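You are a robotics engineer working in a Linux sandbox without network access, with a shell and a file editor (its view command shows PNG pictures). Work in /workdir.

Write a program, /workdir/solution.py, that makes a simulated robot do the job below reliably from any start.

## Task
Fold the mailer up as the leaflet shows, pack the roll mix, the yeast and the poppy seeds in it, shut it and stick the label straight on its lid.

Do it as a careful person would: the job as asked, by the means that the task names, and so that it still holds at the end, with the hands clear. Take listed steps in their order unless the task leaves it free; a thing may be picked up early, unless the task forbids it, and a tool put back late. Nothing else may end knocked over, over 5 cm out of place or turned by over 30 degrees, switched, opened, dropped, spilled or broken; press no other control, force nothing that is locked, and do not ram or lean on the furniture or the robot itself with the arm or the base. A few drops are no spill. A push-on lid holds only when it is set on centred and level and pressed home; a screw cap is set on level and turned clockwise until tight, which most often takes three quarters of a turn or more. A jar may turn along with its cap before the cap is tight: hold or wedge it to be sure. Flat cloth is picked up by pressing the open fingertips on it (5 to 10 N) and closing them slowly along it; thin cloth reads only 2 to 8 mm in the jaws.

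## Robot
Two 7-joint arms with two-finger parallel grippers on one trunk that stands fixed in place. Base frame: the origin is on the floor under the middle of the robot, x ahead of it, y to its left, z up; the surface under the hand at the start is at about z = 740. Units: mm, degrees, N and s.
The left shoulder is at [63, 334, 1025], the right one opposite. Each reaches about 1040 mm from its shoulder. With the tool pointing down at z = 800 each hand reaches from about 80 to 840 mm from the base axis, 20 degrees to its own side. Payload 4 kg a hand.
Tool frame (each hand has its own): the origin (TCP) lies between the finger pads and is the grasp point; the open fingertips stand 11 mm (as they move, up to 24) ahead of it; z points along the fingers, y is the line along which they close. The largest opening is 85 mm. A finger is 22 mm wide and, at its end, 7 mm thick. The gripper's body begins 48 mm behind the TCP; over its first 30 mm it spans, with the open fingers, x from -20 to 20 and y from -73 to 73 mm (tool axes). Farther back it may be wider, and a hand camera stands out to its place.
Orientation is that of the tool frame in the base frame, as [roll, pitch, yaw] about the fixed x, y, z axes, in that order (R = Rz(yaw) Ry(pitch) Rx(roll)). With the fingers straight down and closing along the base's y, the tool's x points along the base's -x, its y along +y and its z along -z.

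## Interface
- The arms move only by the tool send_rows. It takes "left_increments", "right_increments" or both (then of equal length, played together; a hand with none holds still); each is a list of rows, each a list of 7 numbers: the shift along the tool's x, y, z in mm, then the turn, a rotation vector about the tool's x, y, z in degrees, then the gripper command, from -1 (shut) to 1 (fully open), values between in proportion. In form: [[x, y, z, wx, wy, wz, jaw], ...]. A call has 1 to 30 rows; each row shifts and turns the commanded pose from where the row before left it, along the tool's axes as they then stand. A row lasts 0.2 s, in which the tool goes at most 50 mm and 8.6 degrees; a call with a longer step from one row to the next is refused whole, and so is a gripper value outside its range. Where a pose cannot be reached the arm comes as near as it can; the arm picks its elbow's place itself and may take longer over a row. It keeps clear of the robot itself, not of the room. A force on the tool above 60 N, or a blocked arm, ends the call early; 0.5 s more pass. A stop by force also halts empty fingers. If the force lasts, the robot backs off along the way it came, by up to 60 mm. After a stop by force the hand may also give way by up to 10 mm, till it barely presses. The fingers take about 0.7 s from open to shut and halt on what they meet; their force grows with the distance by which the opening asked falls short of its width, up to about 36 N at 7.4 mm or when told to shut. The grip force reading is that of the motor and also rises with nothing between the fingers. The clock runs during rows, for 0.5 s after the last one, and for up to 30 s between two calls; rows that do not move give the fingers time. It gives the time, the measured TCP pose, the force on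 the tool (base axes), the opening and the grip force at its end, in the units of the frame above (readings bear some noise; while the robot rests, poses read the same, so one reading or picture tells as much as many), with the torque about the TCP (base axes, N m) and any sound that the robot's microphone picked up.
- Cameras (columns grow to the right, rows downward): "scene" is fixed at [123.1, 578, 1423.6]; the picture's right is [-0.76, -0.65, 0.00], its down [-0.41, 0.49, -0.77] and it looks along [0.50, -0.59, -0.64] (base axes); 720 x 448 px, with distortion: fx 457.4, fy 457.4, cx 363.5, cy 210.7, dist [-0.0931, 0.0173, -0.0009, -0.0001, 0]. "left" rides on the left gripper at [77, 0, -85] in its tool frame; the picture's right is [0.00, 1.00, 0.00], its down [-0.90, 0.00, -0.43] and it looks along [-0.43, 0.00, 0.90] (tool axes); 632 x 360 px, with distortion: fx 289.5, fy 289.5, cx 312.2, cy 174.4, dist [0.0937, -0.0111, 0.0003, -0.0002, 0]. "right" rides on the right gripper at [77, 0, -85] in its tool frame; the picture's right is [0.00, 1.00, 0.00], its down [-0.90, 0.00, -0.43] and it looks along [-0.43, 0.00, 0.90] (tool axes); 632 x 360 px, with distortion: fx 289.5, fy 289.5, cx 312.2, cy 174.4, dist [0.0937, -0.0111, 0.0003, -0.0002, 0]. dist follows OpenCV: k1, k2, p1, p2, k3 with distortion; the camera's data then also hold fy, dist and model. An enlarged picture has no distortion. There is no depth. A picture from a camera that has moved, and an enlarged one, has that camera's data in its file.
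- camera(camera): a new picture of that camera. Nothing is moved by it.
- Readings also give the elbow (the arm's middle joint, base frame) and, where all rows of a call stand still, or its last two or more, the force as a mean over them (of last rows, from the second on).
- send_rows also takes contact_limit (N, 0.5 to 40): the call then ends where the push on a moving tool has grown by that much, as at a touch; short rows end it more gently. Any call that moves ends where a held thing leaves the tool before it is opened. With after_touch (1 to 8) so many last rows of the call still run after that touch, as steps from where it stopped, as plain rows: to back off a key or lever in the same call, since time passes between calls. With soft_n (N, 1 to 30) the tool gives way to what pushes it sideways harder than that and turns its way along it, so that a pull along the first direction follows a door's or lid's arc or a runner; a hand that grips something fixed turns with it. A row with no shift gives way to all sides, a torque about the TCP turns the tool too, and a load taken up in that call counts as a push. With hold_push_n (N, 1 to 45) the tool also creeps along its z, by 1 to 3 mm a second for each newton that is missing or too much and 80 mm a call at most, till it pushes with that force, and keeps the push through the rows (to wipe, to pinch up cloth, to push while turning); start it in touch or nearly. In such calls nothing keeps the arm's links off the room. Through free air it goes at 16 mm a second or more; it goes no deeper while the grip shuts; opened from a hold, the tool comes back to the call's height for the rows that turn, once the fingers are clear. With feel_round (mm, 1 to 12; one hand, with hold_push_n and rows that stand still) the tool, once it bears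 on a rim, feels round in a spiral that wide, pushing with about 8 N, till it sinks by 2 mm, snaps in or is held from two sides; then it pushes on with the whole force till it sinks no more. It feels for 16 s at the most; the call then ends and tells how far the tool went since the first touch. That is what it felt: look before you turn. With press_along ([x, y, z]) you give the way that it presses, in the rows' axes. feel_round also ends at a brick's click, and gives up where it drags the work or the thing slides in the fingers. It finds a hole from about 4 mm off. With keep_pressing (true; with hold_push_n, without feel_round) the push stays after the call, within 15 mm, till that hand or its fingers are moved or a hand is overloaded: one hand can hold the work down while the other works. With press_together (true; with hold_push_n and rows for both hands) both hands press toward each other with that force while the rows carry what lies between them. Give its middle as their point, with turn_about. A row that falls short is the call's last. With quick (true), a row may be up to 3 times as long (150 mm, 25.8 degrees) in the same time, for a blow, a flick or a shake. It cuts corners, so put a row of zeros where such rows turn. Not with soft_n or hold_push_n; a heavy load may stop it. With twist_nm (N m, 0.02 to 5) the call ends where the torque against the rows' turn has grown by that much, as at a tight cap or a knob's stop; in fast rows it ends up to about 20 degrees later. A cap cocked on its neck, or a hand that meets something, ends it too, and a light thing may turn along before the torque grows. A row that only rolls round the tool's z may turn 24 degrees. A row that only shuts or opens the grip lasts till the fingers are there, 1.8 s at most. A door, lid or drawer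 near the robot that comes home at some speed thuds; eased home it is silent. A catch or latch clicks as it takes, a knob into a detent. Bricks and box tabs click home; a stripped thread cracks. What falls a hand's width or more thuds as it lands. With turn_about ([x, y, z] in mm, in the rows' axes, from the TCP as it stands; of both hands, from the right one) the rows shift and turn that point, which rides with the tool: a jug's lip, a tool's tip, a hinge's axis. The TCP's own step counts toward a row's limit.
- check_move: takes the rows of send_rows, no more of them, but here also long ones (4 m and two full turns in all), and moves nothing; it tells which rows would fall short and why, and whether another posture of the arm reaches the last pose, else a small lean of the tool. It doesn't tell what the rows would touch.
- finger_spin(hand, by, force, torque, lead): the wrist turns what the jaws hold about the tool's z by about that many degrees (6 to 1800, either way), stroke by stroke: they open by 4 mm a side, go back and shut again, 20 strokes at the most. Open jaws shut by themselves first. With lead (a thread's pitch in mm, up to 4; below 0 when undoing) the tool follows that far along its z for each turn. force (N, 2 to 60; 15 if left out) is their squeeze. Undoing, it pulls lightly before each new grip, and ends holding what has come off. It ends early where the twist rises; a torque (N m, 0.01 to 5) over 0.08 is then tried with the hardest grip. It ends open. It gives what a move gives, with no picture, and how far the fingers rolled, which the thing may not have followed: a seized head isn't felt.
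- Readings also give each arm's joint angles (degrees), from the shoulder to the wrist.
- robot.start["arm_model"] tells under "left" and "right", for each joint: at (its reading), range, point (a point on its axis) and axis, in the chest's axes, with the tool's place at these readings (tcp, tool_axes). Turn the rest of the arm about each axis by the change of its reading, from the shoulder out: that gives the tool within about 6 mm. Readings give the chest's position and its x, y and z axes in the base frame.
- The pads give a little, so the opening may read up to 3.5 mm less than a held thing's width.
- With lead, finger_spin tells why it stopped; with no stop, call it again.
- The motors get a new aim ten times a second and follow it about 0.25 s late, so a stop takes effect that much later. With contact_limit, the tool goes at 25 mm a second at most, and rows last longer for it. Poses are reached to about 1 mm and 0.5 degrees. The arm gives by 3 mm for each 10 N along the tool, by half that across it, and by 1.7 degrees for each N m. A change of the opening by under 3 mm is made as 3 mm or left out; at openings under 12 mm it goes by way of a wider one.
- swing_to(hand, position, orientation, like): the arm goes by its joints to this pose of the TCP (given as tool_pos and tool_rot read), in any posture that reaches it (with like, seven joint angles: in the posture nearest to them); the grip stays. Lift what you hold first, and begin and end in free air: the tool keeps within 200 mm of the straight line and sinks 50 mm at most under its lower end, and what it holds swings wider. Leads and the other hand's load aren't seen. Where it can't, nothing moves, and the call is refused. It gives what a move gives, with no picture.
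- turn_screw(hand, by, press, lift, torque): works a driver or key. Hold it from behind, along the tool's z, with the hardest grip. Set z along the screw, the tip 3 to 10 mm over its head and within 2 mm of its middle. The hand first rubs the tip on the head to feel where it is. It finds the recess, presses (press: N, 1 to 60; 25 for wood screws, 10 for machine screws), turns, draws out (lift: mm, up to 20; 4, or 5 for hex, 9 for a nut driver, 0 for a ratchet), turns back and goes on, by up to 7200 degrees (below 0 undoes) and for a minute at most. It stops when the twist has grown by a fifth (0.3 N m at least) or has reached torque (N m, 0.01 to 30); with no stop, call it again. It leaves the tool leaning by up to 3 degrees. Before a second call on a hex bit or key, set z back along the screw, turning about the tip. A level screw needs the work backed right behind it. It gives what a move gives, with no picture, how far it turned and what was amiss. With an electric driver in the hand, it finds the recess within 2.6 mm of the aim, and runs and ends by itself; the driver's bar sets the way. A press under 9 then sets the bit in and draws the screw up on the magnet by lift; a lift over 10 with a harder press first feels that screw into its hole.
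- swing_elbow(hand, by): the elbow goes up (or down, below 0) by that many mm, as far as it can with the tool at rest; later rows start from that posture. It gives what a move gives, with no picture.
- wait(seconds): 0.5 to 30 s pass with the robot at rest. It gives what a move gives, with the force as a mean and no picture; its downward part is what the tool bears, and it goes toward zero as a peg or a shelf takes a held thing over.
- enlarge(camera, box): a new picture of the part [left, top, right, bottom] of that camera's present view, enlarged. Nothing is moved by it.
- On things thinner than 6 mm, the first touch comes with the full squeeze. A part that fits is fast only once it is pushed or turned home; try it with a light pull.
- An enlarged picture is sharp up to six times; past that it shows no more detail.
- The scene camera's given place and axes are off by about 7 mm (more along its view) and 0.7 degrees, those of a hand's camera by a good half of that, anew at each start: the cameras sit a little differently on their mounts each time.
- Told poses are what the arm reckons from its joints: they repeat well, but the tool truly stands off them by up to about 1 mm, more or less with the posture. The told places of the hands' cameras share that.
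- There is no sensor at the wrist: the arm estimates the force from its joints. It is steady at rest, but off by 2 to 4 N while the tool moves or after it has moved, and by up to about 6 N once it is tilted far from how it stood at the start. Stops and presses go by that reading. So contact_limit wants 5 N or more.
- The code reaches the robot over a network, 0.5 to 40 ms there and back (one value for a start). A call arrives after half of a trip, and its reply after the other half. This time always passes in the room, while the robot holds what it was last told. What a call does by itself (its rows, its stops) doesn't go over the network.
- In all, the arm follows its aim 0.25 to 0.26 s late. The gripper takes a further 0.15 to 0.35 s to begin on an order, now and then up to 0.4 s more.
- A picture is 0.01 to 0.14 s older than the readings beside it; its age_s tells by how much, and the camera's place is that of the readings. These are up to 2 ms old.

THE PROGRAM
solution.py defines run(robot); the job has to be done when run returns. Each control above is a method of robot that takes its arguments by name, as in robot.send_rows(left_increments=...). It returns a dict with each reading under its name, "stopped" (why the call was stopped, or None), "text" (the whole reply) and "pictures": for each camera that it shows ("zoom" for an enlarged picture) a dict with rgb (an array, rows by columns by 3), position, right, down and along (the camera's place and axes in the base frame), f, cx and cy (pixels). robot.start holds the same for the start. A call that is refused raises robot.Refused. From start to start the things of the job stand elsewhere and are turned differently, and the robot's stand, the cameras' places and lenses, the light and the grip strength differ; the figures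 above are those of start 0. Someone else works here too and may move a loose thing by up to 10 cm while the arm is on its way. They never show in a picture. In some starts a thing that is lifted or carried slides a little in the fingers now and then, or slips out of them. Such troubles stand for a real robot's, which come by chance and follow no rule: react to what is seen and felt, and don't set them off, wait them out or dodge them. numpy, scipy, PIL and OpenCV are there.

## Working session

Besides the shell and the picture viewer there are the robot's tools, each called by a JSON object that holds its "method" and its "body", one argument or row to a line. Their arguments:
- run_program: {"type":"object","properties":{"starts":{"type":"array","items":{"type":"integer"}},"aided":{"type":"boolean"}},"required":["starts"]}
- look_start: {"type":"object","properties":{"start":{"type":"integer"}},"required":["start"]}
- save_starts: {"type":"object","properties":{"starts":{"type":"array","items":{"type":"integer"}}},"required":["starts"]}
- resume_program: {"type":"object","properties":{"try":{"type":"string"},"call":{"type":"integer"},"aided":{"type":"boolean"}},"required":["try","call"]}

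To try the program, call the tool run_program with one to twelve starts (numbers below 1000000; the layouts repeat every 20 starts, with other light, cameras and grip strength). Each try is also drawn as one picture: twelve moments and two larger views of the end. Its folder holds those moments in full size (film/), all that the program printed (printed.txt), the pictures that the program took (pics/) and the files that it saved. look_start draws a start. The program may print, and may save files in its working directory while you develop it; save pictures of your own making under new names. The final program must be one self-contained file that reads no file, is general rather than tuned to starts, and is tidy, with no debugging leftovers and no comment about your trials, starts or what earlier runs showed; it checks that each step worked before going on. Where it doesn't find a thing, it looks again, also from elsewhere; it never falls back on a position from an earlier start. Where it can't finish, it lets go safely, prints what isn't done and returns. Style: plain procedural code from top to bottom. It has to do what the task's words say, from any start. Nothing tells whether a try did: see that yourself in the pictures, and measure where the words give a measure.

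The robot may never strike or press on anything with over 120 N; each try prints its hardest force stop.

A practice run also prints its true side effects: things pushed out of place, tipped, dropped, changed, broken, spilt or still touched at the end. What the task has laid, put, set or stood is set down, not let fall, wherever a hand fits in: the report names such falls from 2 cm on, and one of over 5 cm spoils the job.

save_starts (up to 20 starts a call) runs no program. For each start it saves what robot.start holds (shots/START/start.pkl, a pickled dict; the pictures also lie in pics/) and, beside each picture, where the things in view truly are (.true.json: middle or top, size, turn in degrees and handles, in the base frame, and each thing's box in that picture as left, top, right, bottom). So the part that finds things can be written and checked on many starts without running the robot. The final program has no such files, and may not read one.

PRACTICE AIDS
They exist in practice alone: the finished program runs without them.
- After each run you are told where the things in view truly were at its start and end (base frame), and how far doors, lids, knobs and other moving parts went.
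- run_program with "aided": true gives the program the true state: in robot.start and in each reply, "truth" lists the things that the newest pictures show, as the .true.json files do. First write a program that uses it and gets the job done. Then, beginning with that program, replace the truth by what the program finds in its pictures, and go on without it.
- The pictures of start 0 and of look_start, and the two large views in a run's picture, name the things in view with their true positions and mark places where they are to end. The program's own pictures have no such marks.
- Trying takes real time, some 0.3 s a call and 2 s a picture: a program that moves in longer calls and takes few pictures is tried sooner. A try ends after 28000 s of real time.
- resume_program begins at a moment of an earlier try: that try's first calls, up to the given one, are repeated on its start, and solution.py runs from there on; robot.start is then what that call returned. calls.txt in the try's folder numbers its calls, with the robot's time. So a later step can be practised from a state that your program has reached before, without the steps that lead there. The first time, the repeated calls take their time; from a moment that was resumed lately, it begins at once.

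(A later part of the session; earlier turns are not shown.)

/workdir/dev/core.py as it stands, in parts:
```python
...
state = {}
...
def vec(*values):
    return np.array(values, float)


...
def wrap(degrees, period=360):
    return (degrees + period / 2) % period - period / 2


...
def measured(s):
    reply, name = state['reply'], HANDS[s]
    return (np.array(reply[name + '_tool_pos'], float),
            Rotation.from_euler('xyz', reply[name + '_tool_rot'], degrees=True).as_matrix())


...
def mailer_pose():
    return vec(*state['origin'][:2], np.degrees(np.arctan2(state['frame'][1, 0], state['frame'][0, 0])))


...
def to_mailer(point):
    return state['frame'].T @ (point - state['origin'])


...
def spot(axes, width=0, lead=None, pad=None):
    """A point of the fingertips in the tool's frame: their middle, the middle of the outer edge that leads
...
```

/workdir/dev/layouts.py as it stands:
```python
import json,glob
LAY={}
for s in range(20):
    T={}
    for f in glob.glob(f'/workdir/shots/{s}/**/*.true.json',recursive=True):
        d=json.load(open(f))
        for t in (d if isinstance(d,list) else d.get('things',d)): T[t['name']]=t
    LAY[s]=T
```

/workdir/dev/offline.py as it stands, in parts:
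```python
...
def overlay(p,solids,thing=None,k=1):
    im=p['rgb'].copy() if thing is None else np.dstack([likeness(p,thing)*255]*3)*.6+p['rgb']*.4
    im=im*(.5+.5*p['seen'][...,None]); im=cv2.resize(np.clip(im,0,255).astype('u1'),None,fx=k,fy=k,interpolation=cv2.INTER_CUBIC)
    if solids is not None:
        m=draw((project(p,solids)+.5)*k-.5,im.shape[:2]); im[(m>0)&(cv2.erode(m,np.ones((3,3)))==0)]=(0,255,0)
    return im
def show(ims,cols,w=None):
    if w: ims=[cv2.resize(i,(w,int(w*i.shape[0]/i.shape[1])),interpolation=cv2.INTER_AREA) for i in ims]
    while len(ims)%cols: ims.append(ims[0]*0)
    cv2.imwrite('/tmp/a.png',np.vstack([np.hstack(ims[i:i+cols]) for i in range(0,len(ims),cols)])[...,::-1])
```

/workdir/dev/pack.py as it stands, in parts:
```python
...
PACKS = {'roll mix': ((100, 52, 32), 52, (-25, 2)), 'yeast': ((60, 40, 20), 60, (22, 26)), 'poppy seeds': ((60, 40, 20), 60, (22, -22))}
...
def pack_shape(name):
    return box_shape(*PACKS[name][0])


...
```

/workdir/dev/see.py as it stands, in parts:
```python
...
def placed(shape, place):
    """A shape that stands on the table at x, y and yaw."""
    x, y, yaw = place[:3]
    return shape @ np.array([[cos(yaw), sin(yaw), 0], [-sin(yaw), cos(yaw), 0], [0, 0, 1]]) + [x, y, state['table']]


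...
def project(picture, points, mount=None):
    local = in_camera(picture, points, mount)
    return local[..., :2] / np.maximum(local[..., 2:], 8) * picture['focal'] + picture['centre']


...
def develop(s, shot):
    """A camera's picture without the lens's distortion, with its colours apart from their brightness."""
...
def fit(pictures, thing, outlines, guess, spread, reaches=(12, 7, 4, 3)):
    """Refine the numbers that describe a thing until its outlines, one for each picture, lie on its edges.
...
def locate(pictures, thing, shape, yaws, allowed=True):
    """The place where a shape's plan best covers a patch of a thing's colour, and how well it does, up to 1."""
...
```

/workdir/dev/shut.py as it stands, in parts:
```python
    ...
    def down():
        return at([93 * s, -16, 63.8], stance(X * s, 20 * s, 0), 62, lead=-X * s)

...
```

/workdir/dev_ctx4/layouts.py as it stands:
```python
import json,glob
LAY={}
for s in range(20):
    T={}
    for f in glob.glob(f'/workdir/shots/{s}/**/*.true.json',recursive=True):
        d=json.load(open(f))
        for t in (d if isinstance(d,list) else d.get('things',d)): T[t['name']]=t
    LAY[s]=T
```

```bash
cd /workdir; for n in 11 13; do echo "##### $n"; grep -n "BAD\|!$\|! " runs/053_start$n/log.txt | grep look | cut -c1-170 | head -12; sed -n '/== pack_all/,$p' runs/053_start$n/log.txt | cut -c1-190; done
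```

```text
##### 11
37:327 look p19 m=0.77 at [461. 130. -93.] err [1.8 1.8 0.2] F=90~1/90 B=102~2/94! L=-11~3/?
42:389 look p21 m=0.73 at [461. 130. -93.] err [-0.1 -3.2  0.2] F=87~1/88 B=93~2/87 L=-8~2/1! LBE=69~20/71 LFE=70~20/69
95:725 look p36 BAD m=0.94 at [466. 135. -92.] err [ 1.7 -4.  -1.6] F=91~1/89 B=88~3/89
116:809 look p48 BAD m=0.12 at [406. -56. -58.] err [ 37.8  31.6 -40.3] F=86~2/? B=92~2/91 L=-1~3/3 T=3~3/1
119:821 look p50 BAD m=0.84 at [403. -59. -56.] err [-3.6 -5.1  0.2] F=96~3/89 B=89~1/91 T=5~1/1
647 == pack_all
657 look p26 m=0.91 at [465. 116. -92.] err [-0.  -2.4  0.6] F=90~1/89 B=89~1/89
663 find roll mix [695.4 354.7 -14.9] score 0.93 matched 1.00 doubt [0.6 0.4 0.7]
672 find roll mix [696.9 354.6 -14.9] score 0.85 matched 0.85 doubt [0.2 0.2 0.4]
672 hover roll mix true [695.0, 353.0, 756.0] -15.0 in mailer [-245.   224.1   16. ] 76 tilt 0
677 grip roll mix -194.91124224464403 51.1 10.6
684 held roll mix true [466.0, 139.0, 830.0] -1.0 in mailer [-25.4   0.4  90. ] -90 tilt 0
685 look p30 m=0.85 at [465. 116. -92.] err [ 0.3 -3.4  0.4] F=91~1/89 B=88~3/89
688 laid R 214,-19,247 f -0,0,0 L -26,2,22 f -2,-1,-2 |  | -3,-0,1 0 0
698 packed roll mix true [468.0, 164.0, 759.0] -2.0 in mailer [-51.5   1.3  19. ] 90 tilt 0
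702 look p32 m=0.91 at [466. 135. -92.] err [-0.4 -2.2 -0.7] F=91~1/89 B=88~3/?
706 find yeast [499.9 418.2  64.1] score 0.93 matched 1.00 doubt [0.6 0.6 1.6]
710   ! ['swing -1 sw 70 margin 2']
713 find yeast [501.1 417.5  64.5] score 0.60 matched 0.90 doubt [0.3 0.3 0.8]
713 hover yeast true [499.0, 416.0, 750.0] 64.0 in mailer [-284.5   20.    10. ] -23 tilt 0
718 grip yeast -205.54919780913585 59.2 6.9
724 held yeast true [489.0, 110.0, 824.0] 87.0 in mailer [21.7 24.4 84. ] 0 tilt 0
725 look p36 BAD m=0.94 at [466. 135. -92.] err [ 1.7 -4.  -1.6] F=91~1/89 B=88~3/89
728   ! ["stopped in row 11 (left hand): the force on the tool changed by as much as was asked; the commanded pose now lies on the row's lin"]
728 laid R 236,-18,247 f -1,0,0 L 24,26,41 f 0,-1,-0 |  | 0,0,1 0 0
733 packed yeast true [488.0, 108.0, 768.0] 86.0 in mailer [26.2 22.9 28. ] -2 tilt 34
736 look p38 m=0.93 at [466. 135. -92.] err [-0.7 -2.  -0.3] F=91~1/? B=88~3/89
741 find poppy seeds [618.  424.4  49.4] score 0.91 matched 1.00 doubt [0.8 0.8 2. ]
752 find poppy seeds [614.8 424.   47.9] score 0.89 matched 0.58 doubt [0.3 0.4 0.9]
752 hover poppy seeds true [617.0, 422.0, 750.0] 48.0 in mailer [-294.9  139.9   10. ] -40 tilt 0
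758 grip poppy seeds -42.10256982205547 56.9 0.0
758 lost poppy seeds true [526.0, 393.0, 750.0] 49.0 in mailer [-262.2   50.1   10. ] -39 tilt 0
765 find poppy seeds [524.7 394.   54.5] score 0.92 matched 0.68 doubt [1.  1.  2.5]
772 find poppy seeds [523.8 393.8  49.1] score 0.90 matched 0.49 doubt [0.3 0.3 0.9]
772 hover poppy seeds true [526.0, 393.0, 750.0] 49.0 in mailer [-262.2   50.1   10. ] -39 tilt 0
777 find poppy seeds [524.7 394.2  51.8] score 0.88 matched 0.82 doubt [0.8 0.8 2.2]
784 find poppy seeds [523.7 393.7  49.1] score 0.89 matched 0.49 doubt [0.3 0.3 0.9]
784 hover poppy seeds true [526.0, 393.0, 750.0] 49.0 in mailer [-262.2   50.1   10. ] -39 tilt 0
788 find poppy seeds [525.1 393.9  51.6] score 0.88 matched 0.80 doubt [0.8 0.8 2.1]
794 find poppy seeds [523.3 394.6  49.3] score 0.90 matched 0.53 doubt [0.4 0.4 1. ]
794 hover poppy seeds true [526.0, 393.0, 750.0] 49.0 in mailer [-262.2   50.1   10. ] -39 tilt 0
799 grip poppy seeds -40.696157868492804 59.2 7.3
808 held poppy seeds true [438.0, 112.0, 824.0] -92.0 in mailer [ 22.1 -26.5  84. ] 0 tilt 0
809 look p48 BAD m=0.12 at [406. -56. -58.] err [ 37.8  31.6 -40.3] F=86~2/? B=92~2/91 L=-1~3/3 T=3~3/1
813 laid R 56,5,247 f -1,-0,-1 L -123,120,10 f -0,-1,0 | BW=91 LLW=1 L=2 | 1,-3,1 2 0
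818 packed poppy seeds true [438.0, 112.0, 750.0] -92.0 in mailer [-125.5  116.2   10. ] -34 tilt 0
821 look p50 BAD m=0.84 at [403. -59. -56.] err [-3.6 -5.1  0.2] F=96~3/89 B=89~1/91 T=5~1/1
821 == left_wing
830 look p51 m=0.82 at [403. -59. -56.] err [ 0.9 -2.7  0.1] F=91~1/? B=92~1/91 T=5~3/1
854   ! ['swing -1 sw 20 margin -180']
857 look p52 m=0.99 at [405. -57. -55.] err [-1.4  0.8 -0.3] F=91~1/89 B=92~2/91 T=5~3/?
860   ! ['left hand out of reach, approached as far as the arm can: row 6 (row 6: joint 4 at its end (1 is at the shoulder); short by 20.0 m']
860 FAILED Traceback (most recent call last):
  File "solution.py", line 380, in dev_run
    f()
    ~^^
  File "solution.py", line 1384, in left_wing
    fold_wing(-1)
    ~~~~~~~~~^^^^
  File "solution.py", line 1309, in fold_wing
    move(s, pad(190, 78, 180), pad(160, 78))
    ~~~~^^^^^^^^^^^^^^^^^^^^^^^^^^^^^^^^^^^^
  File "solution.py", line 131, in move
    return move_both({s: poses}, **options)
  File "solution.py", line 127, in move_both
    return send(tracks, **options)
  File "solution.py", line 112, in send
    raise Failed('an arm was stopped: ' + why)
<run_path>.Failed: an arm was stopped: out of reach

860 failed R 107,-21,55 f -0,2,-34 L -182,71,190 f -1,0,-1 |  | 1,1,1 0 0
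##### 13
37:335 look p19 m=0.77 at [466. 121. -91.] err [ 0.6 -0.8 -0.3] F=91~1/91 B=101~1/94 L=-9~2/2!
656 == pack_all
665 look p26 m=0.93 at [471. 116. -91.] err [ 0.  -1.6 -0. ] F=91~1/89 B=89~1/89
671 find roll mix [659.1 357.  -29.9] score 0.93 matched 1.00 doubt [0.5 0.4 0.7]
686 find roll mix [654.5 359.1 -29.9] score 0.85 matched 0.71 doubt [0.3 0.2 0.3]
686 hover roll mix true [658.0, 358.0, 756.0] -30.0 in mailer [-246.9  182.6   16. ] 61 tilt 0
691 grip roll mix -29.889538935865517 51.7 5.5
700 held roll mix true [470.0, 140.0, 829.0] 179.0 in mailer [-25.6  -1.5  89. ] -90 tilt 0
701 look p30 m=0.94 at [446. -28. -56.] err [ 0.1 -1.4  0.2] F=91~3/89 B=94~1/91 T=3~3/1
705 laid R 59,-38,246 f -0,-1,0 L -124,118,22 f -1,-1,1 | BW=91 LLW=1 L=2 | 0,-4,1 3 0
712   ! ['left hand out of reach, approached as far as the arm can: row 4 (row 4: the arm would meet the other arm; short by 9.0 mm and 2.0 ']
712 FAILED Traceback (most recent call last):
  File "solution.py", line 380, in dev_run
    f()
    ~^^
  File "solution.py", line 1286, in pack_all
    put_in(name)
    ~~~~~~^^^^^^
  File "solution.py", line 1272, in put_in
    move(-1, at([22, 2, 60], axes))
    ~~~~^^^^^^^^^^^^^^^^^^^^^^^^^^^
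  File "solution.py", line 131, in move
    return move_both({s: poses}, **options)
  File "solution.py", line 127, in move_both
    return send(tracks, **options)
  File "solution.py", line 112, in send
    raise Failed('an arm was stopped: ' + why)
<run_path>.Failed: an arm was stopped: out of reach

712 failed R 59,-38,246 f -1,-2,1 L -14,31,59 f 0,-1,-1 |  | 88,-73,1 17 0
```

```bash
cd /workdir; echo "#### 12"; cut -c1-190 runs/053_start12/log.txt; echo "### 16";  sed -n '/== pack_all/,$p' runs/053_start16/log.txt | cut -c1-190
```

```text
#### 12
0 == survey
46 calibrate [ 374.4  234.6 -105.6   -1.1   -0.3    3.4   -0.2    0.     0.     2.4    0.9    0.3    0.1    0.1   -0.3] 0.96
46 find roll mix [682.9 450.   73.9] score 0.91 matched 0.86 doubt [0.4 0.6 0.7]
46 find yeast [512.1 569.7  39.5] score 0.92 matched 0.98 doubt [0.8 0.9 2.9]
46 find poppy seeds [712.7 292.2  67.1] score 0.81 matched 0.95 doubt [1.2 1.4 3.2]
46 find label [ 506.4 -226.7  -63.4] score 0.95 matched 0.94 doubt [0.4 0.3 0.5]
46 edge 262.0
49 == place_blank
49 goal [410. 120. -90.] pivot [468. 120.]
55 find poppy seeds [713.4 293.1  64.7] score 0.91 matched 1.00 doubt [0.7 0.9 1.9]
66 find poppy seeds [714.4 291.5  65.2] score 0.91 matched 0.51 doubt [0.3 0.3 0.8]
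66 hover poppy seeds true [713.0, 295.0, 750.0] -115.0 in mailer [-149.  310.   10.] -9 tilt 0
71 grip poppy seeds -204.8306877678978 59.6 6.8
76 laid R 311,113,279 f -0,-2,3 L -176,239,7 f -1,-1,1 |  | -1,-2,1 0 0
102 look p10 m=0.90 at [ 373.  236. -106.] err [ 0.3 -1.1  0.5]
114 look p12 m=0.91 at [406. 121. -90.] err [ 0.9 -1.5 -0. ]
114 == lift_front_wall
125 look p13 m=0.92 at [406. 121. -90.] err [ 1.  -1.9  0. ]
145 look p14 m=0.90 at [406. 121. -90.] err [ 0.3 -1.4 -0. ]
152 preload 14 short 0.1 [-1.9 17.9 -5.6]
154 flap R 39,15,7 f -1,-10,-38 L -28,-34,49 f -0,1,2 | FW=5 | -0,5,1 -2 0
160 look p15 m=0.91 at [411. 120. -92.] err [-0.  -1.  -0.3]
166 preload 15 short 0.2 [ 0.3 18.7 -6.6]
169 flap R 39,12,7 f -1,-10,-39 L -29,-36,47 f -2,5,-0 | FW=65 | -0,4,1 -2 0
174 look p16 m=0.83 at [415. 119. -94.] err [ 0.1 -0.6 -0.4]
181 preload 16 short -3.3 [ 0.6  7.3 -7.1]
184 flap R 38,9,7 f -0,-11,-38 L -28,-31,46 f -0,3,4 | FW=76 | -1,-0,1 0 0
190 look p17 m=0.82 at [415. 119. -94.] err [ 0.4 -0.5 -0.3]
197 preload 17 short -3.2 [-1.5  6.5 -3.9]
199 flap R 38,9,7 f -3,-12,-39 L -28,-30,47 f -1,4,2 | FW=78 | -0,-0,1 0 0
205 look p18 m=0.77 at [415. 119. -94.] err [ 0.7 -0.5 -0.2]
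212 preload 17 short -3.6 [-1.6  4.8 -3.2]
215 flap R 38,8,7 f -2,-12,-39 L -28,-29,47 f -1,3,3 | FW=79 | -0,-1,1 0 0
220 look p19 m=0.77 at [415. 119. -94.] err [ 1.  -0.5 -0.2]
220 FAILED Traceback (most recent call last):
  File "solution.py", line 380, in dev_run
    f()
    ~^^
  File "solution.py", line 933, in lift_front_wall
    lift_flap(-1, [-28, -59, 0], Y, -X, 57, (14, 15, 16, 17, 17))
    ~~~~~~~~~^^^^^^^^^^^^^^^^^^^^^^^^^^^^^^^^^^^^^^^^^^^^^^^^^^^^
  File "solution.py", line 924, in lift_flap
    raise Failed('a flap does not come up')
<run_path>.Failed: a flap does not come up

220 failed R 38,8,7 f -3,1,-42 L -149,1,255 f -1,1,1 | FW=40 | -0,-1,1 0 0
### 16
597 == pack_all
608 look p26 m=0.96 at [421. -29. -88.] err [ 1.5 -1.4 -0.3] F=92~1/89 B=90~1/89
612 find roll mix [643.3 318.2  34.1] score 0.92 matched 1.00 doubt [0.6 0.5 0.7]
623 find roll mix [643.1 318.   33.9] score 0.79 matched 0.81 doubt [0.2 0.2 0.4]
623 hover roll mix true [642.0, 319.0, 756.0] 34.0 in mailer [-342.7  229.9   16. ] -58 tilt 0
628 grip roll mix -146.09950282826628 51.6 6.8
636 held roll mix true [423.0, -5.0, 830.0] 2.0 in mailer [-25.4   1.3  90. ] -90 tilt 0
637 look p30 m=0.94 at [421. -29. -88.] err [ 2.1 -0.9 -0.5] F=92~1/89 B=89~3/89
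641 laid R 215,-20,246 f -0,1,1 L -25,2,23 f -1,2,-1 |  | -1,-2,1 0 0
652 packed roll mix true [424.0, 22.0, 759.0] 2.0 in mailer [-51.9   2.3  19. ] -90 tilt 0
654 look p32 m=0.90 at [421. -19. -89.] err [ 1.7 -0.9  0.4] F=92~1/? B=89~3/?
658 find yeast [412.3 256.9  -1.9] score 0.94 matched 1.00 doubt [0.7 0.5 1.5]
667 find yeast [411.3 256.2  -1.8] score 0.92 matched 0.49 doubt [0.3 0.3 0.8]
667 hover yeast true [411.0, 258.0, 750.0] -2.0 in mailer [-278.1   -4.7   10. ] 87 tilt 0
671 find yeast [412.4 257.4  -1.5] score 0.93 matched 1.00 doubt [0.6 0.7 1.9]
676 find yeast [411.6 256.2  -1.9] score 0.92 matched 0.49 doubt [0.3 0.3 0.8]
676 hover yeast true [411.0, 258.0, 750.0] -2.0 in mailer [-278.1   -4.7   10. ] 87 tilt 0
680 find yeast [412.5 257.4  -1.6] score 0.95 matched 0.97 doubt [0.6 0.7 1.9]
685 find yeast [411.1 256.1  -1.8] score 0.92 matched 0.49 doubt [0.3 0.3 0.8]
685 hover yeast true [411.0, 258.0, 750.0] -2.0 in mailer [-278.1   -4.7   10. ] 87 tilt 0
689 find yeast [412.6 258.1  -1.4] score 0.95 matched 1.00 doubt [0.6 0.8 2. ]
694 find yeast [411.4 256.   -1.9] score 0.92 matched 0.49 doubt [0.3 0.3 0.8]
694 hover yeast true [411.0, 258.0, 750.0] -2.0 in mailer [-278.1   -4.7   10. ] 87 tilt 0
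698 find yeast [412.5 257.8  -1.8] score 0.93 matched 1.00 doubt [0.6 0.8 2. ]
703 find yeast [411.3 255.9  -2. ] score 0.92 matched 0.49 doubt [0.3 0.3 0.8]
703 hover yeast true [411.0, 258.0, 750.0] -2.0 in mailer [-278.1   -4.7   10. ] 87 tilt 0
703 FAILED Traceback (most recent call last):
  File "solution.py", line 380, in dev_run
    f()
    ~^^
  File "solution.py", line 1286, in pack_all
    put_in(name)
    ~~~~~~^^^^^^
  File "solution.py", line 1263, in put_in
    raise Failed(f'the {name} cannot be picked up')
<run_path>.Failed: the yeast cannot be picked up

703 failed R 225,-20,246 f 0,1,-1 L -277,-3,88 f 0,2,-1 |  | -1,-2,1 0 0
```

```bash
cd /workdir; grep -c . runs/053_start8/log.txt; grep "BAD\|lost\|[0-9]!\|down \|preload\|true.*label\|label true\|laid" runs/053_start8/log.txt | cut -c1-170; for n in 11 13 16; do echo $n; grep "down [0-9]\|preload\|flap R" runs/053_start$n/log.txt | cut -c1-130; done; cat > /tmp/v.py <<'E'
exec(open('/workdir/dev/offline.py').read())
for f in 'place fold pack shut label'.split(): exec(open(f'/workdir/dev/{f}.py').read())
def note(*a): print(*a)
def load(run,start,n):
    f=glob.glob(f'/workdir/runs/{run:03d}_start{start}/p{n:03d}_*.pkl')[0]; d=pickle.load(open(f,'rb'))
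    state.update(d['state']); state['reply']=d['reply']; p=dict(d['pic']); p['rgb']=cv2.imdecode(p['rgb'],1)
    return develop(d['hand'],p),d
E
cp /tmp/v.py dev/v.py
cat > /tmp/t.py <<'E'
exec(open('/workdir/dev/v.py').read())
ims=[]
for r,s,n in ((53,11,35),(53,11,37),(53,16,34),(53,2,38)):
    p,d=load(r,s,n); t=d['truth']
    k='yeast' if s!=2 else 'poppy seeds'
    ims.append(overlay(p,placed(pack_shape(k),[*t[k]['centre'][:2],t[k]['yaw']]) if s!=11 else None))
show(ims,2)
E
python3 /tmp/t.py
```

```text
185
66 laid R -97,345,280 f -1,-1,1 L 136,-220,37 f 1,1,0 |  | 0,-1,1 0 0
95 laid R -97,345,280 f -1,-0,0 L 262,-140,7 f 1,-0,-2 |  | 0,-1,1 0 0
237 preload 14 short 0.8 [-0.8 17.5 -6.6]
386 look p35 m=0.78 at [413.  11. -91.] err [ 0.4  1.1 -0.8] F=91~1/90 B=102~2/93! L=-12~3/?
487 look p38 m=0.87 at [413.  11. -91.] err [-0.1 -1.8 -0.8] F=89~1/87 B=91~1/86 L=-7~2/1! T=0~3/? LBE=69~20/72 LFE=72~20/69 RBE=69~20/69 RFE=69~19/71
514 preload 10 short -0.5 [-16.   -0.9  -5.8]
574 down 9 -2 10.8 R 96,32,12 f -6,2,-38 L -49,3,5 f 2,-2,-44 | BW=87 RIW=91 RWT=90 | 1,2,1 1 0
643 preload 10 short -1.7 [13.2  0.5 -3.4]
693 down 9 -2 10.5 R 52,1,5 f -5,2,-42 L -94,32,11 f 0,-2,-30 | BW=88 FW=88 | 1,1,1 -1 0
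749 laid R 216,-21,247 f 0,-0,-1 L -25,3,22 f -1,-1,3 |  | -2,-0,1 0 0
786 laid R 233,-17,247 f 1,1,-0 L 22,25,37 f -0,1,-2 |  | -2,0,1 1 0
823 laid R 233,-17,247 f 1,0,-0 L 23,-22,37 f -3,-0,2 |  | -2,-1,1 1 0
900 look p64 m=0.94 at [417.  27. -92.] err [ 0.7  0.4 -0.9] F=91~1/? B=90~1/90 LW=85~19/95!
940 look p66 m=0.96 at [417.  27. -92.] err [ 0.2 -1.4 -0.7] F=91~1/90 B=90~1/90 T=1~3/? LW=95~4/95 RW=87~19/95!
973 lid down R 1,-60,76 f 1,2,-4 L -105,-17,56 f -2,0,-29 | L=70 TF=39 | -2,1,1 1 0
1087 lifted label true [470.0, -327.0, 886.0] -87.0 in mailer [401.9 -59.  146. ] 7 tilt 28
1105 hang label true [564.0, 52.0, 885.0] -91.0 in mailer [ 16.8   5.7 145. ] 3 tilt 28
1109 hang60 label true [564.0, 51.0, 844.0] -90.0 in mailer [ 17.8   5.8 104. ] 4 tilt 28
1114 laid label true [562.0, 48.0, 811.0] -94.0 in mailer [20.9  4.  71. ] 0 tilt 11
1134 before label true [562.0, 46.0, 799.0] -93.0 in mailer [22.9  4.2 59. ] 1 tilt 2
1181 end label true [562.0, 46.0, 799.0] -93.0 in mailer [22.9  4.2 59. ] 1 tilt 2
11
174 preload 14 short 1.0 [  1.9  18.2 -11.1]
177 flap R 41,14,7 f 0,-9,-38 L -29,-42,50 f 3,11,-11 | FW=57 | 2,3,1 -2 0
454 preload 10 short -2.7 [-14.2   3.7  -7. ]
457 flap R 137,0,54 f -4,0,-8 L -51,3,5 f 10,2,-43 | FW=87 RFE=68 RIW=62 RWT=9 | -3,2,1 0 0
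518 down 9 -6 10.1 R 96,31,12 f -8,6,-38 L -51,6,5 f 4,-3,-45 | BW=88 FW=88 RIW=94 RWT=86 | 2,6,1 2 0
588 preload 10 short -1.3 [10.7 -0.6 -5.9]
591 flap R 53,-2,5 f -11,1,-41 L -139,0,54 f 5,-1,-6 | LIW=55 LWT=12 | 3,-0,1 0 0
641 down 9 -2 9.5 R 54,-0,5 f -3,2,-41 L -94,31,12 f 2,-1,-33 | BW=89 FW=89 L=-1 | -0,-0,1 -1 0
13
183 preload 14 short 1.0 [  1.6  17.9 -12.3]
186 flap R 39,15,7 f -0,-8,-39 L -29,-43,50 f 3,11,-10 | FW=58 | 0,4,1 -1 0
465 preload 10 short -0.8 [-15.7  -0.7  -6.9]
468 flap R 139,1,55 f -5,2,-7 L -47,1,5 f 8,1,-42 | FW=87 RFE=70 RIW=61 RWT=8 | -2,0,1 1 0
530 down 9 -6 10.5 R 93,31,12 f -11,8,-39 L -48,3,5 f 3,0,-43 | BW=88 L=0 RIW=92 | -2,4,1 2 0
599 preload 10 short -0.5 [14.8 -0.6 -3.1]
602 flap R 48,-1,5 f -9,1,-39 L -140,-0,54 f 4,-1,-6 | LIW=59 LWT=10 | 1,-0,1 0 0
650 down 9 -6 10.5 R 49,-0,5 f -5,1,-40 L -95,30,12 f 4,5,-47 | BW=89 FW=89 LWT=92 | -1,2,1 -1 0
16
138 preload 14 short 1.4 [ 1.4 18.  -6.5]
141 flap R 37,14,7 f -4,-7,-37 L -29,-42,50 f 2,11,-9 | FW=58 | 1,3,1 -2 0
413 preload 10 short -0.7 [-14.9  -0.1  -4.4]
415 flap R 139,0,54 f -4,2,-6 L -47,1,5 f 8,2,-44 | FW=87 RFE=70 RIW=61 RWT=9 | -1,-2,1 0 0
472 down 9 -2 10.4 R 95,31,12 f -3,4,-34 L -48,2,5 f 3,1,-46 | BW=87 RIW=92 RWT=88 | 1,0,1 1 0
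543 preload 10 short -0.3 [17.3  3.2 -8.2]
546 flap R 46,-1,5 f -10,3,-42 L -139,0,54 f 5,2,-9 | LIW=63 LWT=8 | 0,-1,1 0 0
592 down 9 -2 10.8 R 47,2,5 f -4,-1,-42 L -94,31,12 f 3,5,-36 | BW=88 LWT=88 | -1,1,1 -1 0
```

View /tmp/a.png

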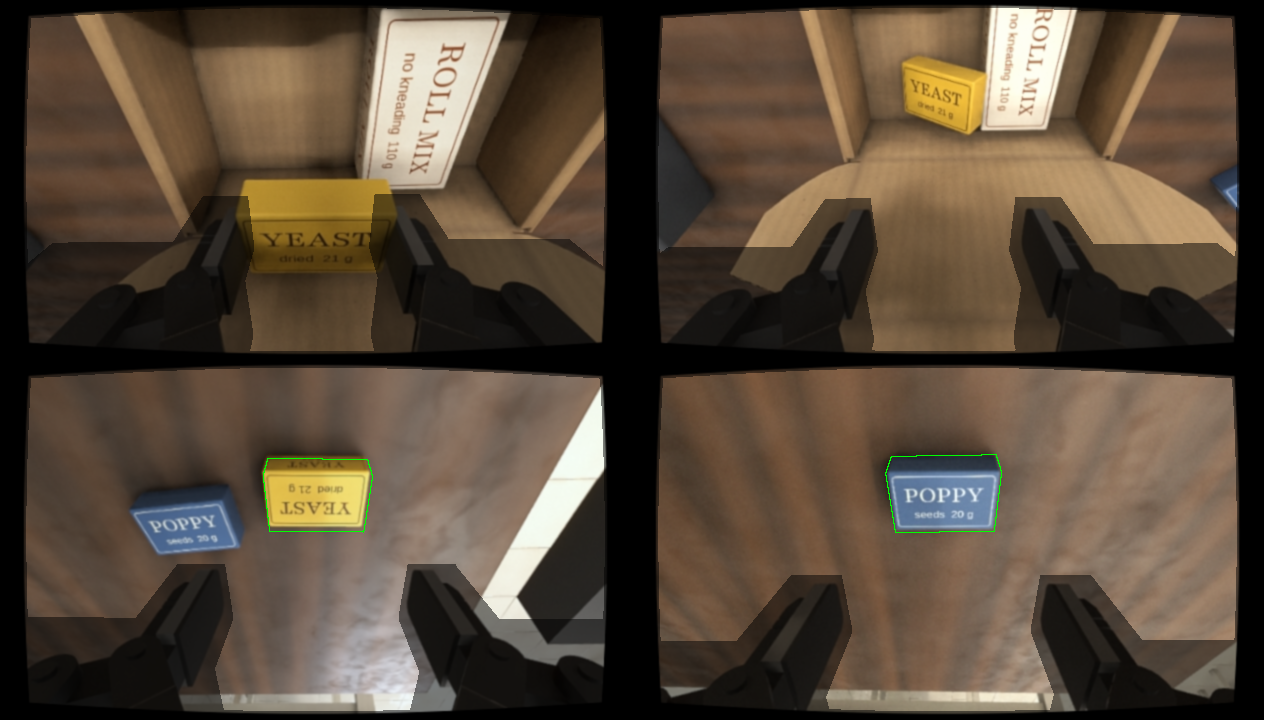

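```bash
cd /workdir; ls runs/053_start2/p06* runs/053_start2/p07* | xargs -n1 basename | tr '\n' ' '; cat > /tmp/t.py <<'E'
exec(open('/workdir/dev/v.py').read())
ims=[]
for n in range(61,70):
    p,d=load(53,2,n); ims.append(overlay(p,None))
show(ims,3,530)
E
python3 /tmp/t.py
```

```text
p060_take_label.pkl p061_take_label.pkl p062_take_label.pkl p063_lay_label.pkl p064_lay_label.pkl p065_lay_label.pkl p066_lay_label.pkl p067_lay_label.pkl p068_press_label.pkl p069_press_label.pkl ls: cannot access 'runs/053_start2/p07*': No such file or directory
```

View /tmp/a.png

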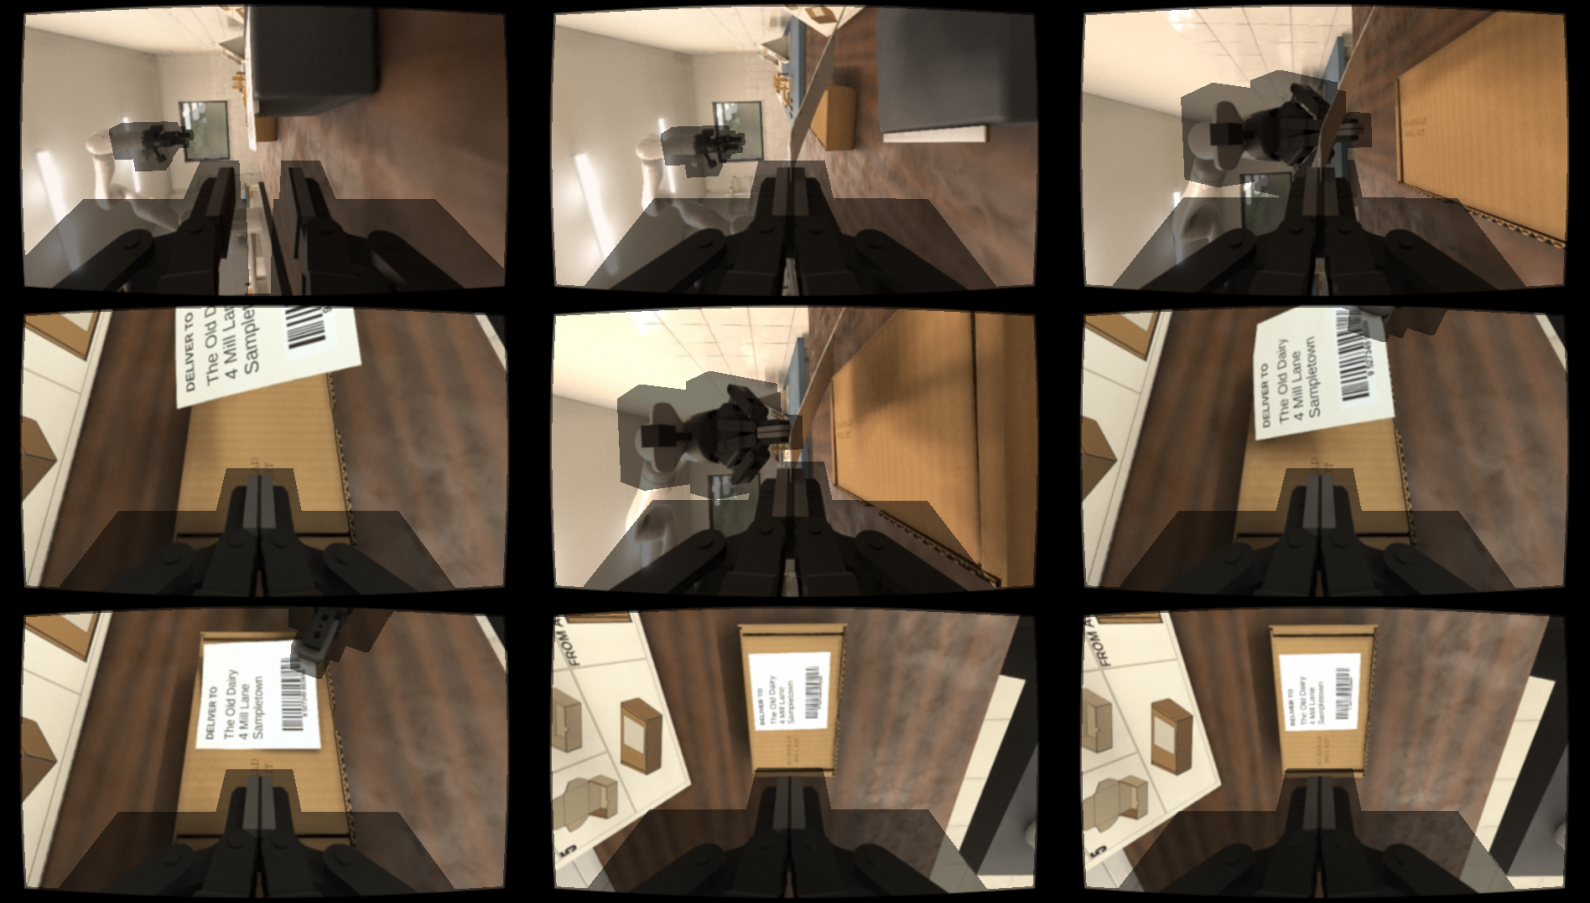

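```bash
cd /workdir
cat > /tmp/t.py <<'E'
exec(open('/workdir/dev/v.py').read())
import re
def note(*a): pass
ims=[]
for s in (2,8,11,13,16):
    for f in sorted(glob.glob(f'/workdir/runs/053_start{s}/p*_pack_all.pkl')):
        n=int(f.split('/')[-1][1:4]); p,d=load(53,s,n)
        if d['hand']!=-1: continue
        z=measured(-1)[0][2]-740; u=to_mailer(measured(-1)[0])
        if abs(u[0])>60: continue
        for k in PACKS:
            t=d['truth'].get(k)
            if not t: continue
            held=t['centre'][2]>800
            if held:
                size,width,_=PACKS[k]; pos,ax=measured(-1); tp=pos+ax@spot(ax,width); yaw=mailer_pose()[2]+90*(width!=size[0])
                g=vec(*tp[:2],yaw,tp[2]-740-size[2]+12)
                out=lambda v:[project(p,placed(pack_shape(k),v)+Z*v[3])]
                v,db,m=fit([p],k,out,g+[6,0,0,0],[8,8,2,4],(20,12,8,5,3))
                print(s,n,'held',k,'guess err',g[[0,1,3]]-(np.array(t['centre'])-[0,0,740+size[2]/2]),'fit err',v[[0,1,3]]-(np.array(t['centre'])-[0,0,740+size[2]/2]),db,round(m,2))
                if s in(2,) : ims.append(overlay(p,placed(pack_shape(k),v)+Z*v[3]))
            elif z>140 and abs(to_mailer(np.array(t['centre']))[0])<90:
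                pl,sc=locate([p],k,pack_shape(k),range(-90,90,6),state['bare'])
                v,db,m=fit([p],k,lambda v:[project(p,placed(pack_shape(k),v))],pl,[8,8,10],(14,8,5,3))
                print(s,n,'in',k,v[:2]-t['centre'][:2],round(wrap(v[2]-t['yaw'],180)),round(sc,2),round(m,2),'tilt',t['tilt'])
                if s in(8,) and n>55 and k=='poppy seeds': ims.append(overlay(p,placed(pack_shape(k),v),k))
show(ims,2)
E
python3 /tmp/t.py
```

```text
2 27 held roll mix guess err [ 1.   0.2 -0. ] fit err [ 3.6  1.4 -4. ] [0.1 0.2 0.3 0.2] 0.9Traceback (most recent call last):
  File "/tmp/t.py", line 23, in <module>
    pl,sc=locate([p],k,pack_shape(k),range(-90,90,6),state['bare'])
                                                     ~~~~~^^^^^^^^
KeyError: 'bare'
```

View /tmp/a.png

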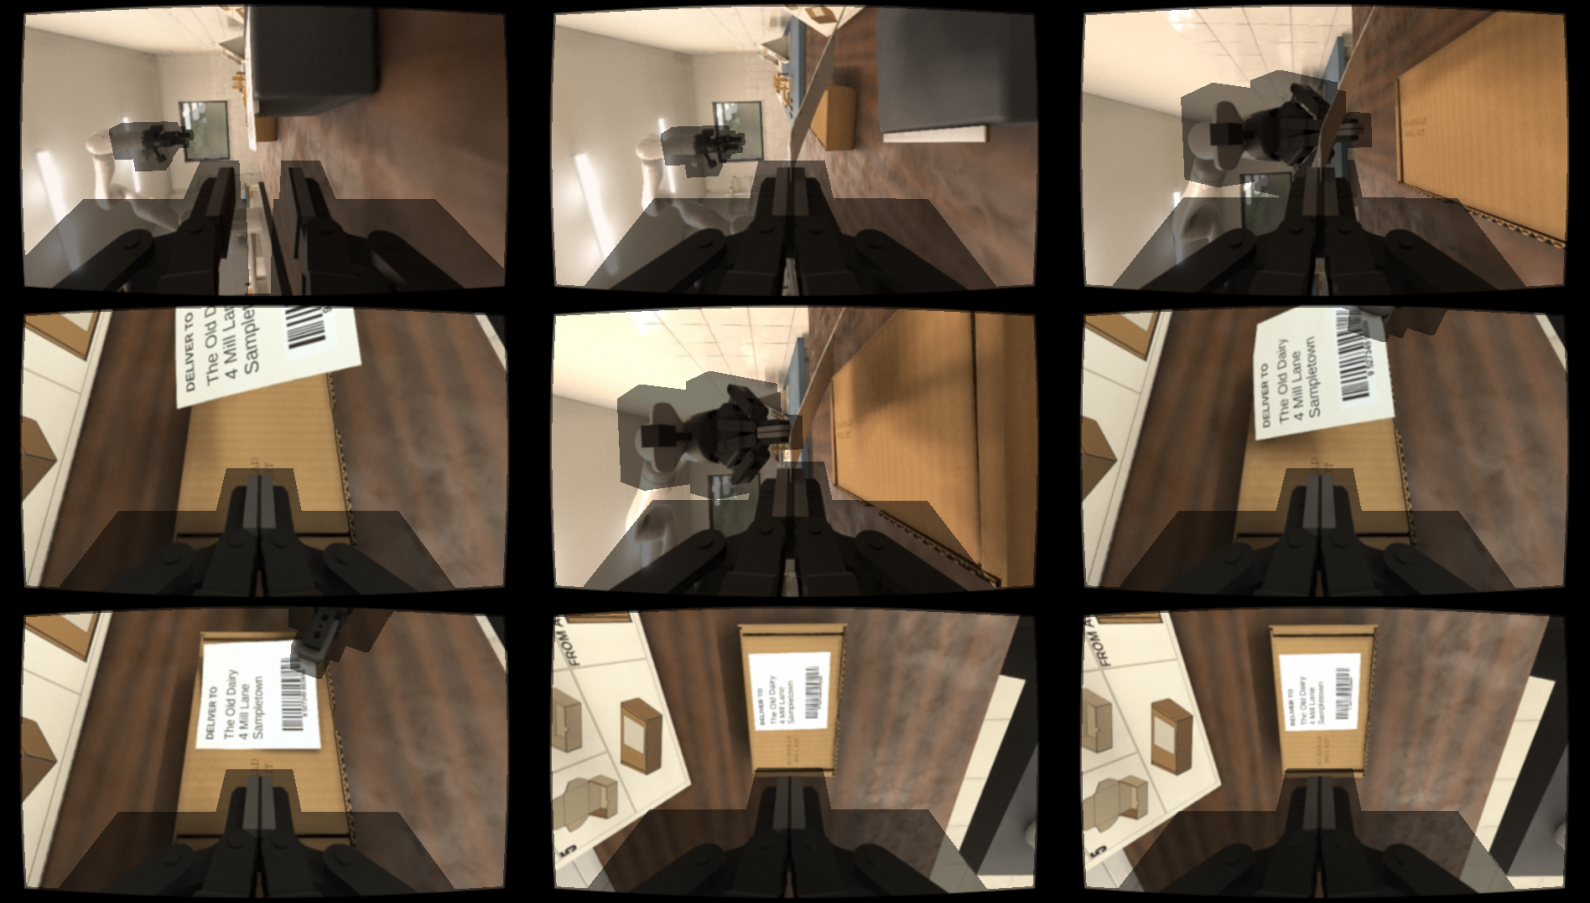

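```bash
cd /workdir; sed -i "s/,state\['bare'\])/)/" /tmp/t.py; python3 /tmp/t.py
```

```text
2 27 held roll mix guess err [ 1.   0.2 -0. ] fit err [ 3.6  1.4 -4. ] [0.1 0.2 0.3 0.2] 0.9
2 29 in roll mix [1.7 1.3] 0 0.63 0.57 tilt 0
2 33 held yeast guess err [ 0.7  0.  -0.3] fit err [ 3.2  1.2 -3.4] [0.4 0.3 0.5 0.3] 1.0
2 35 in roll mix [1.6 1.2] 0 0.54 0.55 tilt 0
2 35 in yeast [2.7 0.9] -1 0.95 1.0 tilt 0
2 43 held poppy seeds guess err [-0.2  0.   5.3] fit err [ 7.4 -0.7 -7.4] [0.5 0.4 0.5 0.5] 0.87
2 45 in roll mix [-1.9  1.9] 0 0.75 0.36 tilt 0
2 45 in yeast [6.9 0.7] -1 0.98 0.68 tilt 0
2 45 in poppy seeds [1.1 0.3] -1 0.78 0.48 tilt 0
8 45 held roll mix guess err [-3.1 -0.  -0. ] fit err [ 2.5  1.  -4. ] [0.2 0.2 0.3 0.3] 0.77
8 47 in roll mix [10.   0.9] 0 0.71 0.47 tilt 0
8 51 held yeast guess err [ 0.1  0.3 -0.4] fit err [ 3.6  1.3 -4.2] [0.4 0.3 0.5 0.4] 1.0
8 53 in roll mix [-3.8  1.7] 0 0.55 0.58 tilt 0
8 53 in yeast [1.3 1. ] 0 0.96 0.92 tilt 0
8 57 held poppy seeds guess err [-0.6  0.2  0. ] fit err [ 6.4 -0.6 -8.2] [0.5 0.6 0.6 0.5] 0.91
8 59 in roll mix [-2.4  1.2] 0 0.72 0.38 tilt 0
8 59 in yeast [5.7 0.3] -1 0.98 0.56 tilt 0
8 59 in poppy seeds [-0.4  0.1] -1 0.76 0.45 tilt 0
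11 29 held roll mix guess err [ 1.2 -0.5 -0.6] fit err [ 3.   1.6 -4.1] [0.2 0.4 0.5 0.3] 0.96
11 31 in roll mix [2.2 2. ] 0 0.77 0.49 tilt 0
11 35 held yeast guess err [ 1.6 -0.5  0. ] fit err [ 4.4  1.3 -3. ] [0.5 0.4 0.6 0.4] 1.0
11 37 in roll mix [2.3 2.1] 0 0.61 0.63 tilt 0
11 37 in yeast [8.1 2.4] -13 0.96 0.52 tilt 34
11 47 held poppy seeds guess err [4.2 0.3 0.1] fit err [ 6.3  2.3 -5.6] [0.5 0.4 0.6 0.5] 1.0
13 29 held roll mix guess err [ 3.6 -0.5  0.2] fit err [ 3.8 -0.6 -3.1] [0.1 0.2 0.3 0.2] 1.0
16 29 held roll mix guess err [ 0.3 -0.1 -0. ] fit err [ 2.5 -0.6 -5.8] [0.2 0.2 0.4 0.3] 0.81
16 31 in roll mix [ 323.4 -402.5] -66 0.66 0.42 tilt 0
```

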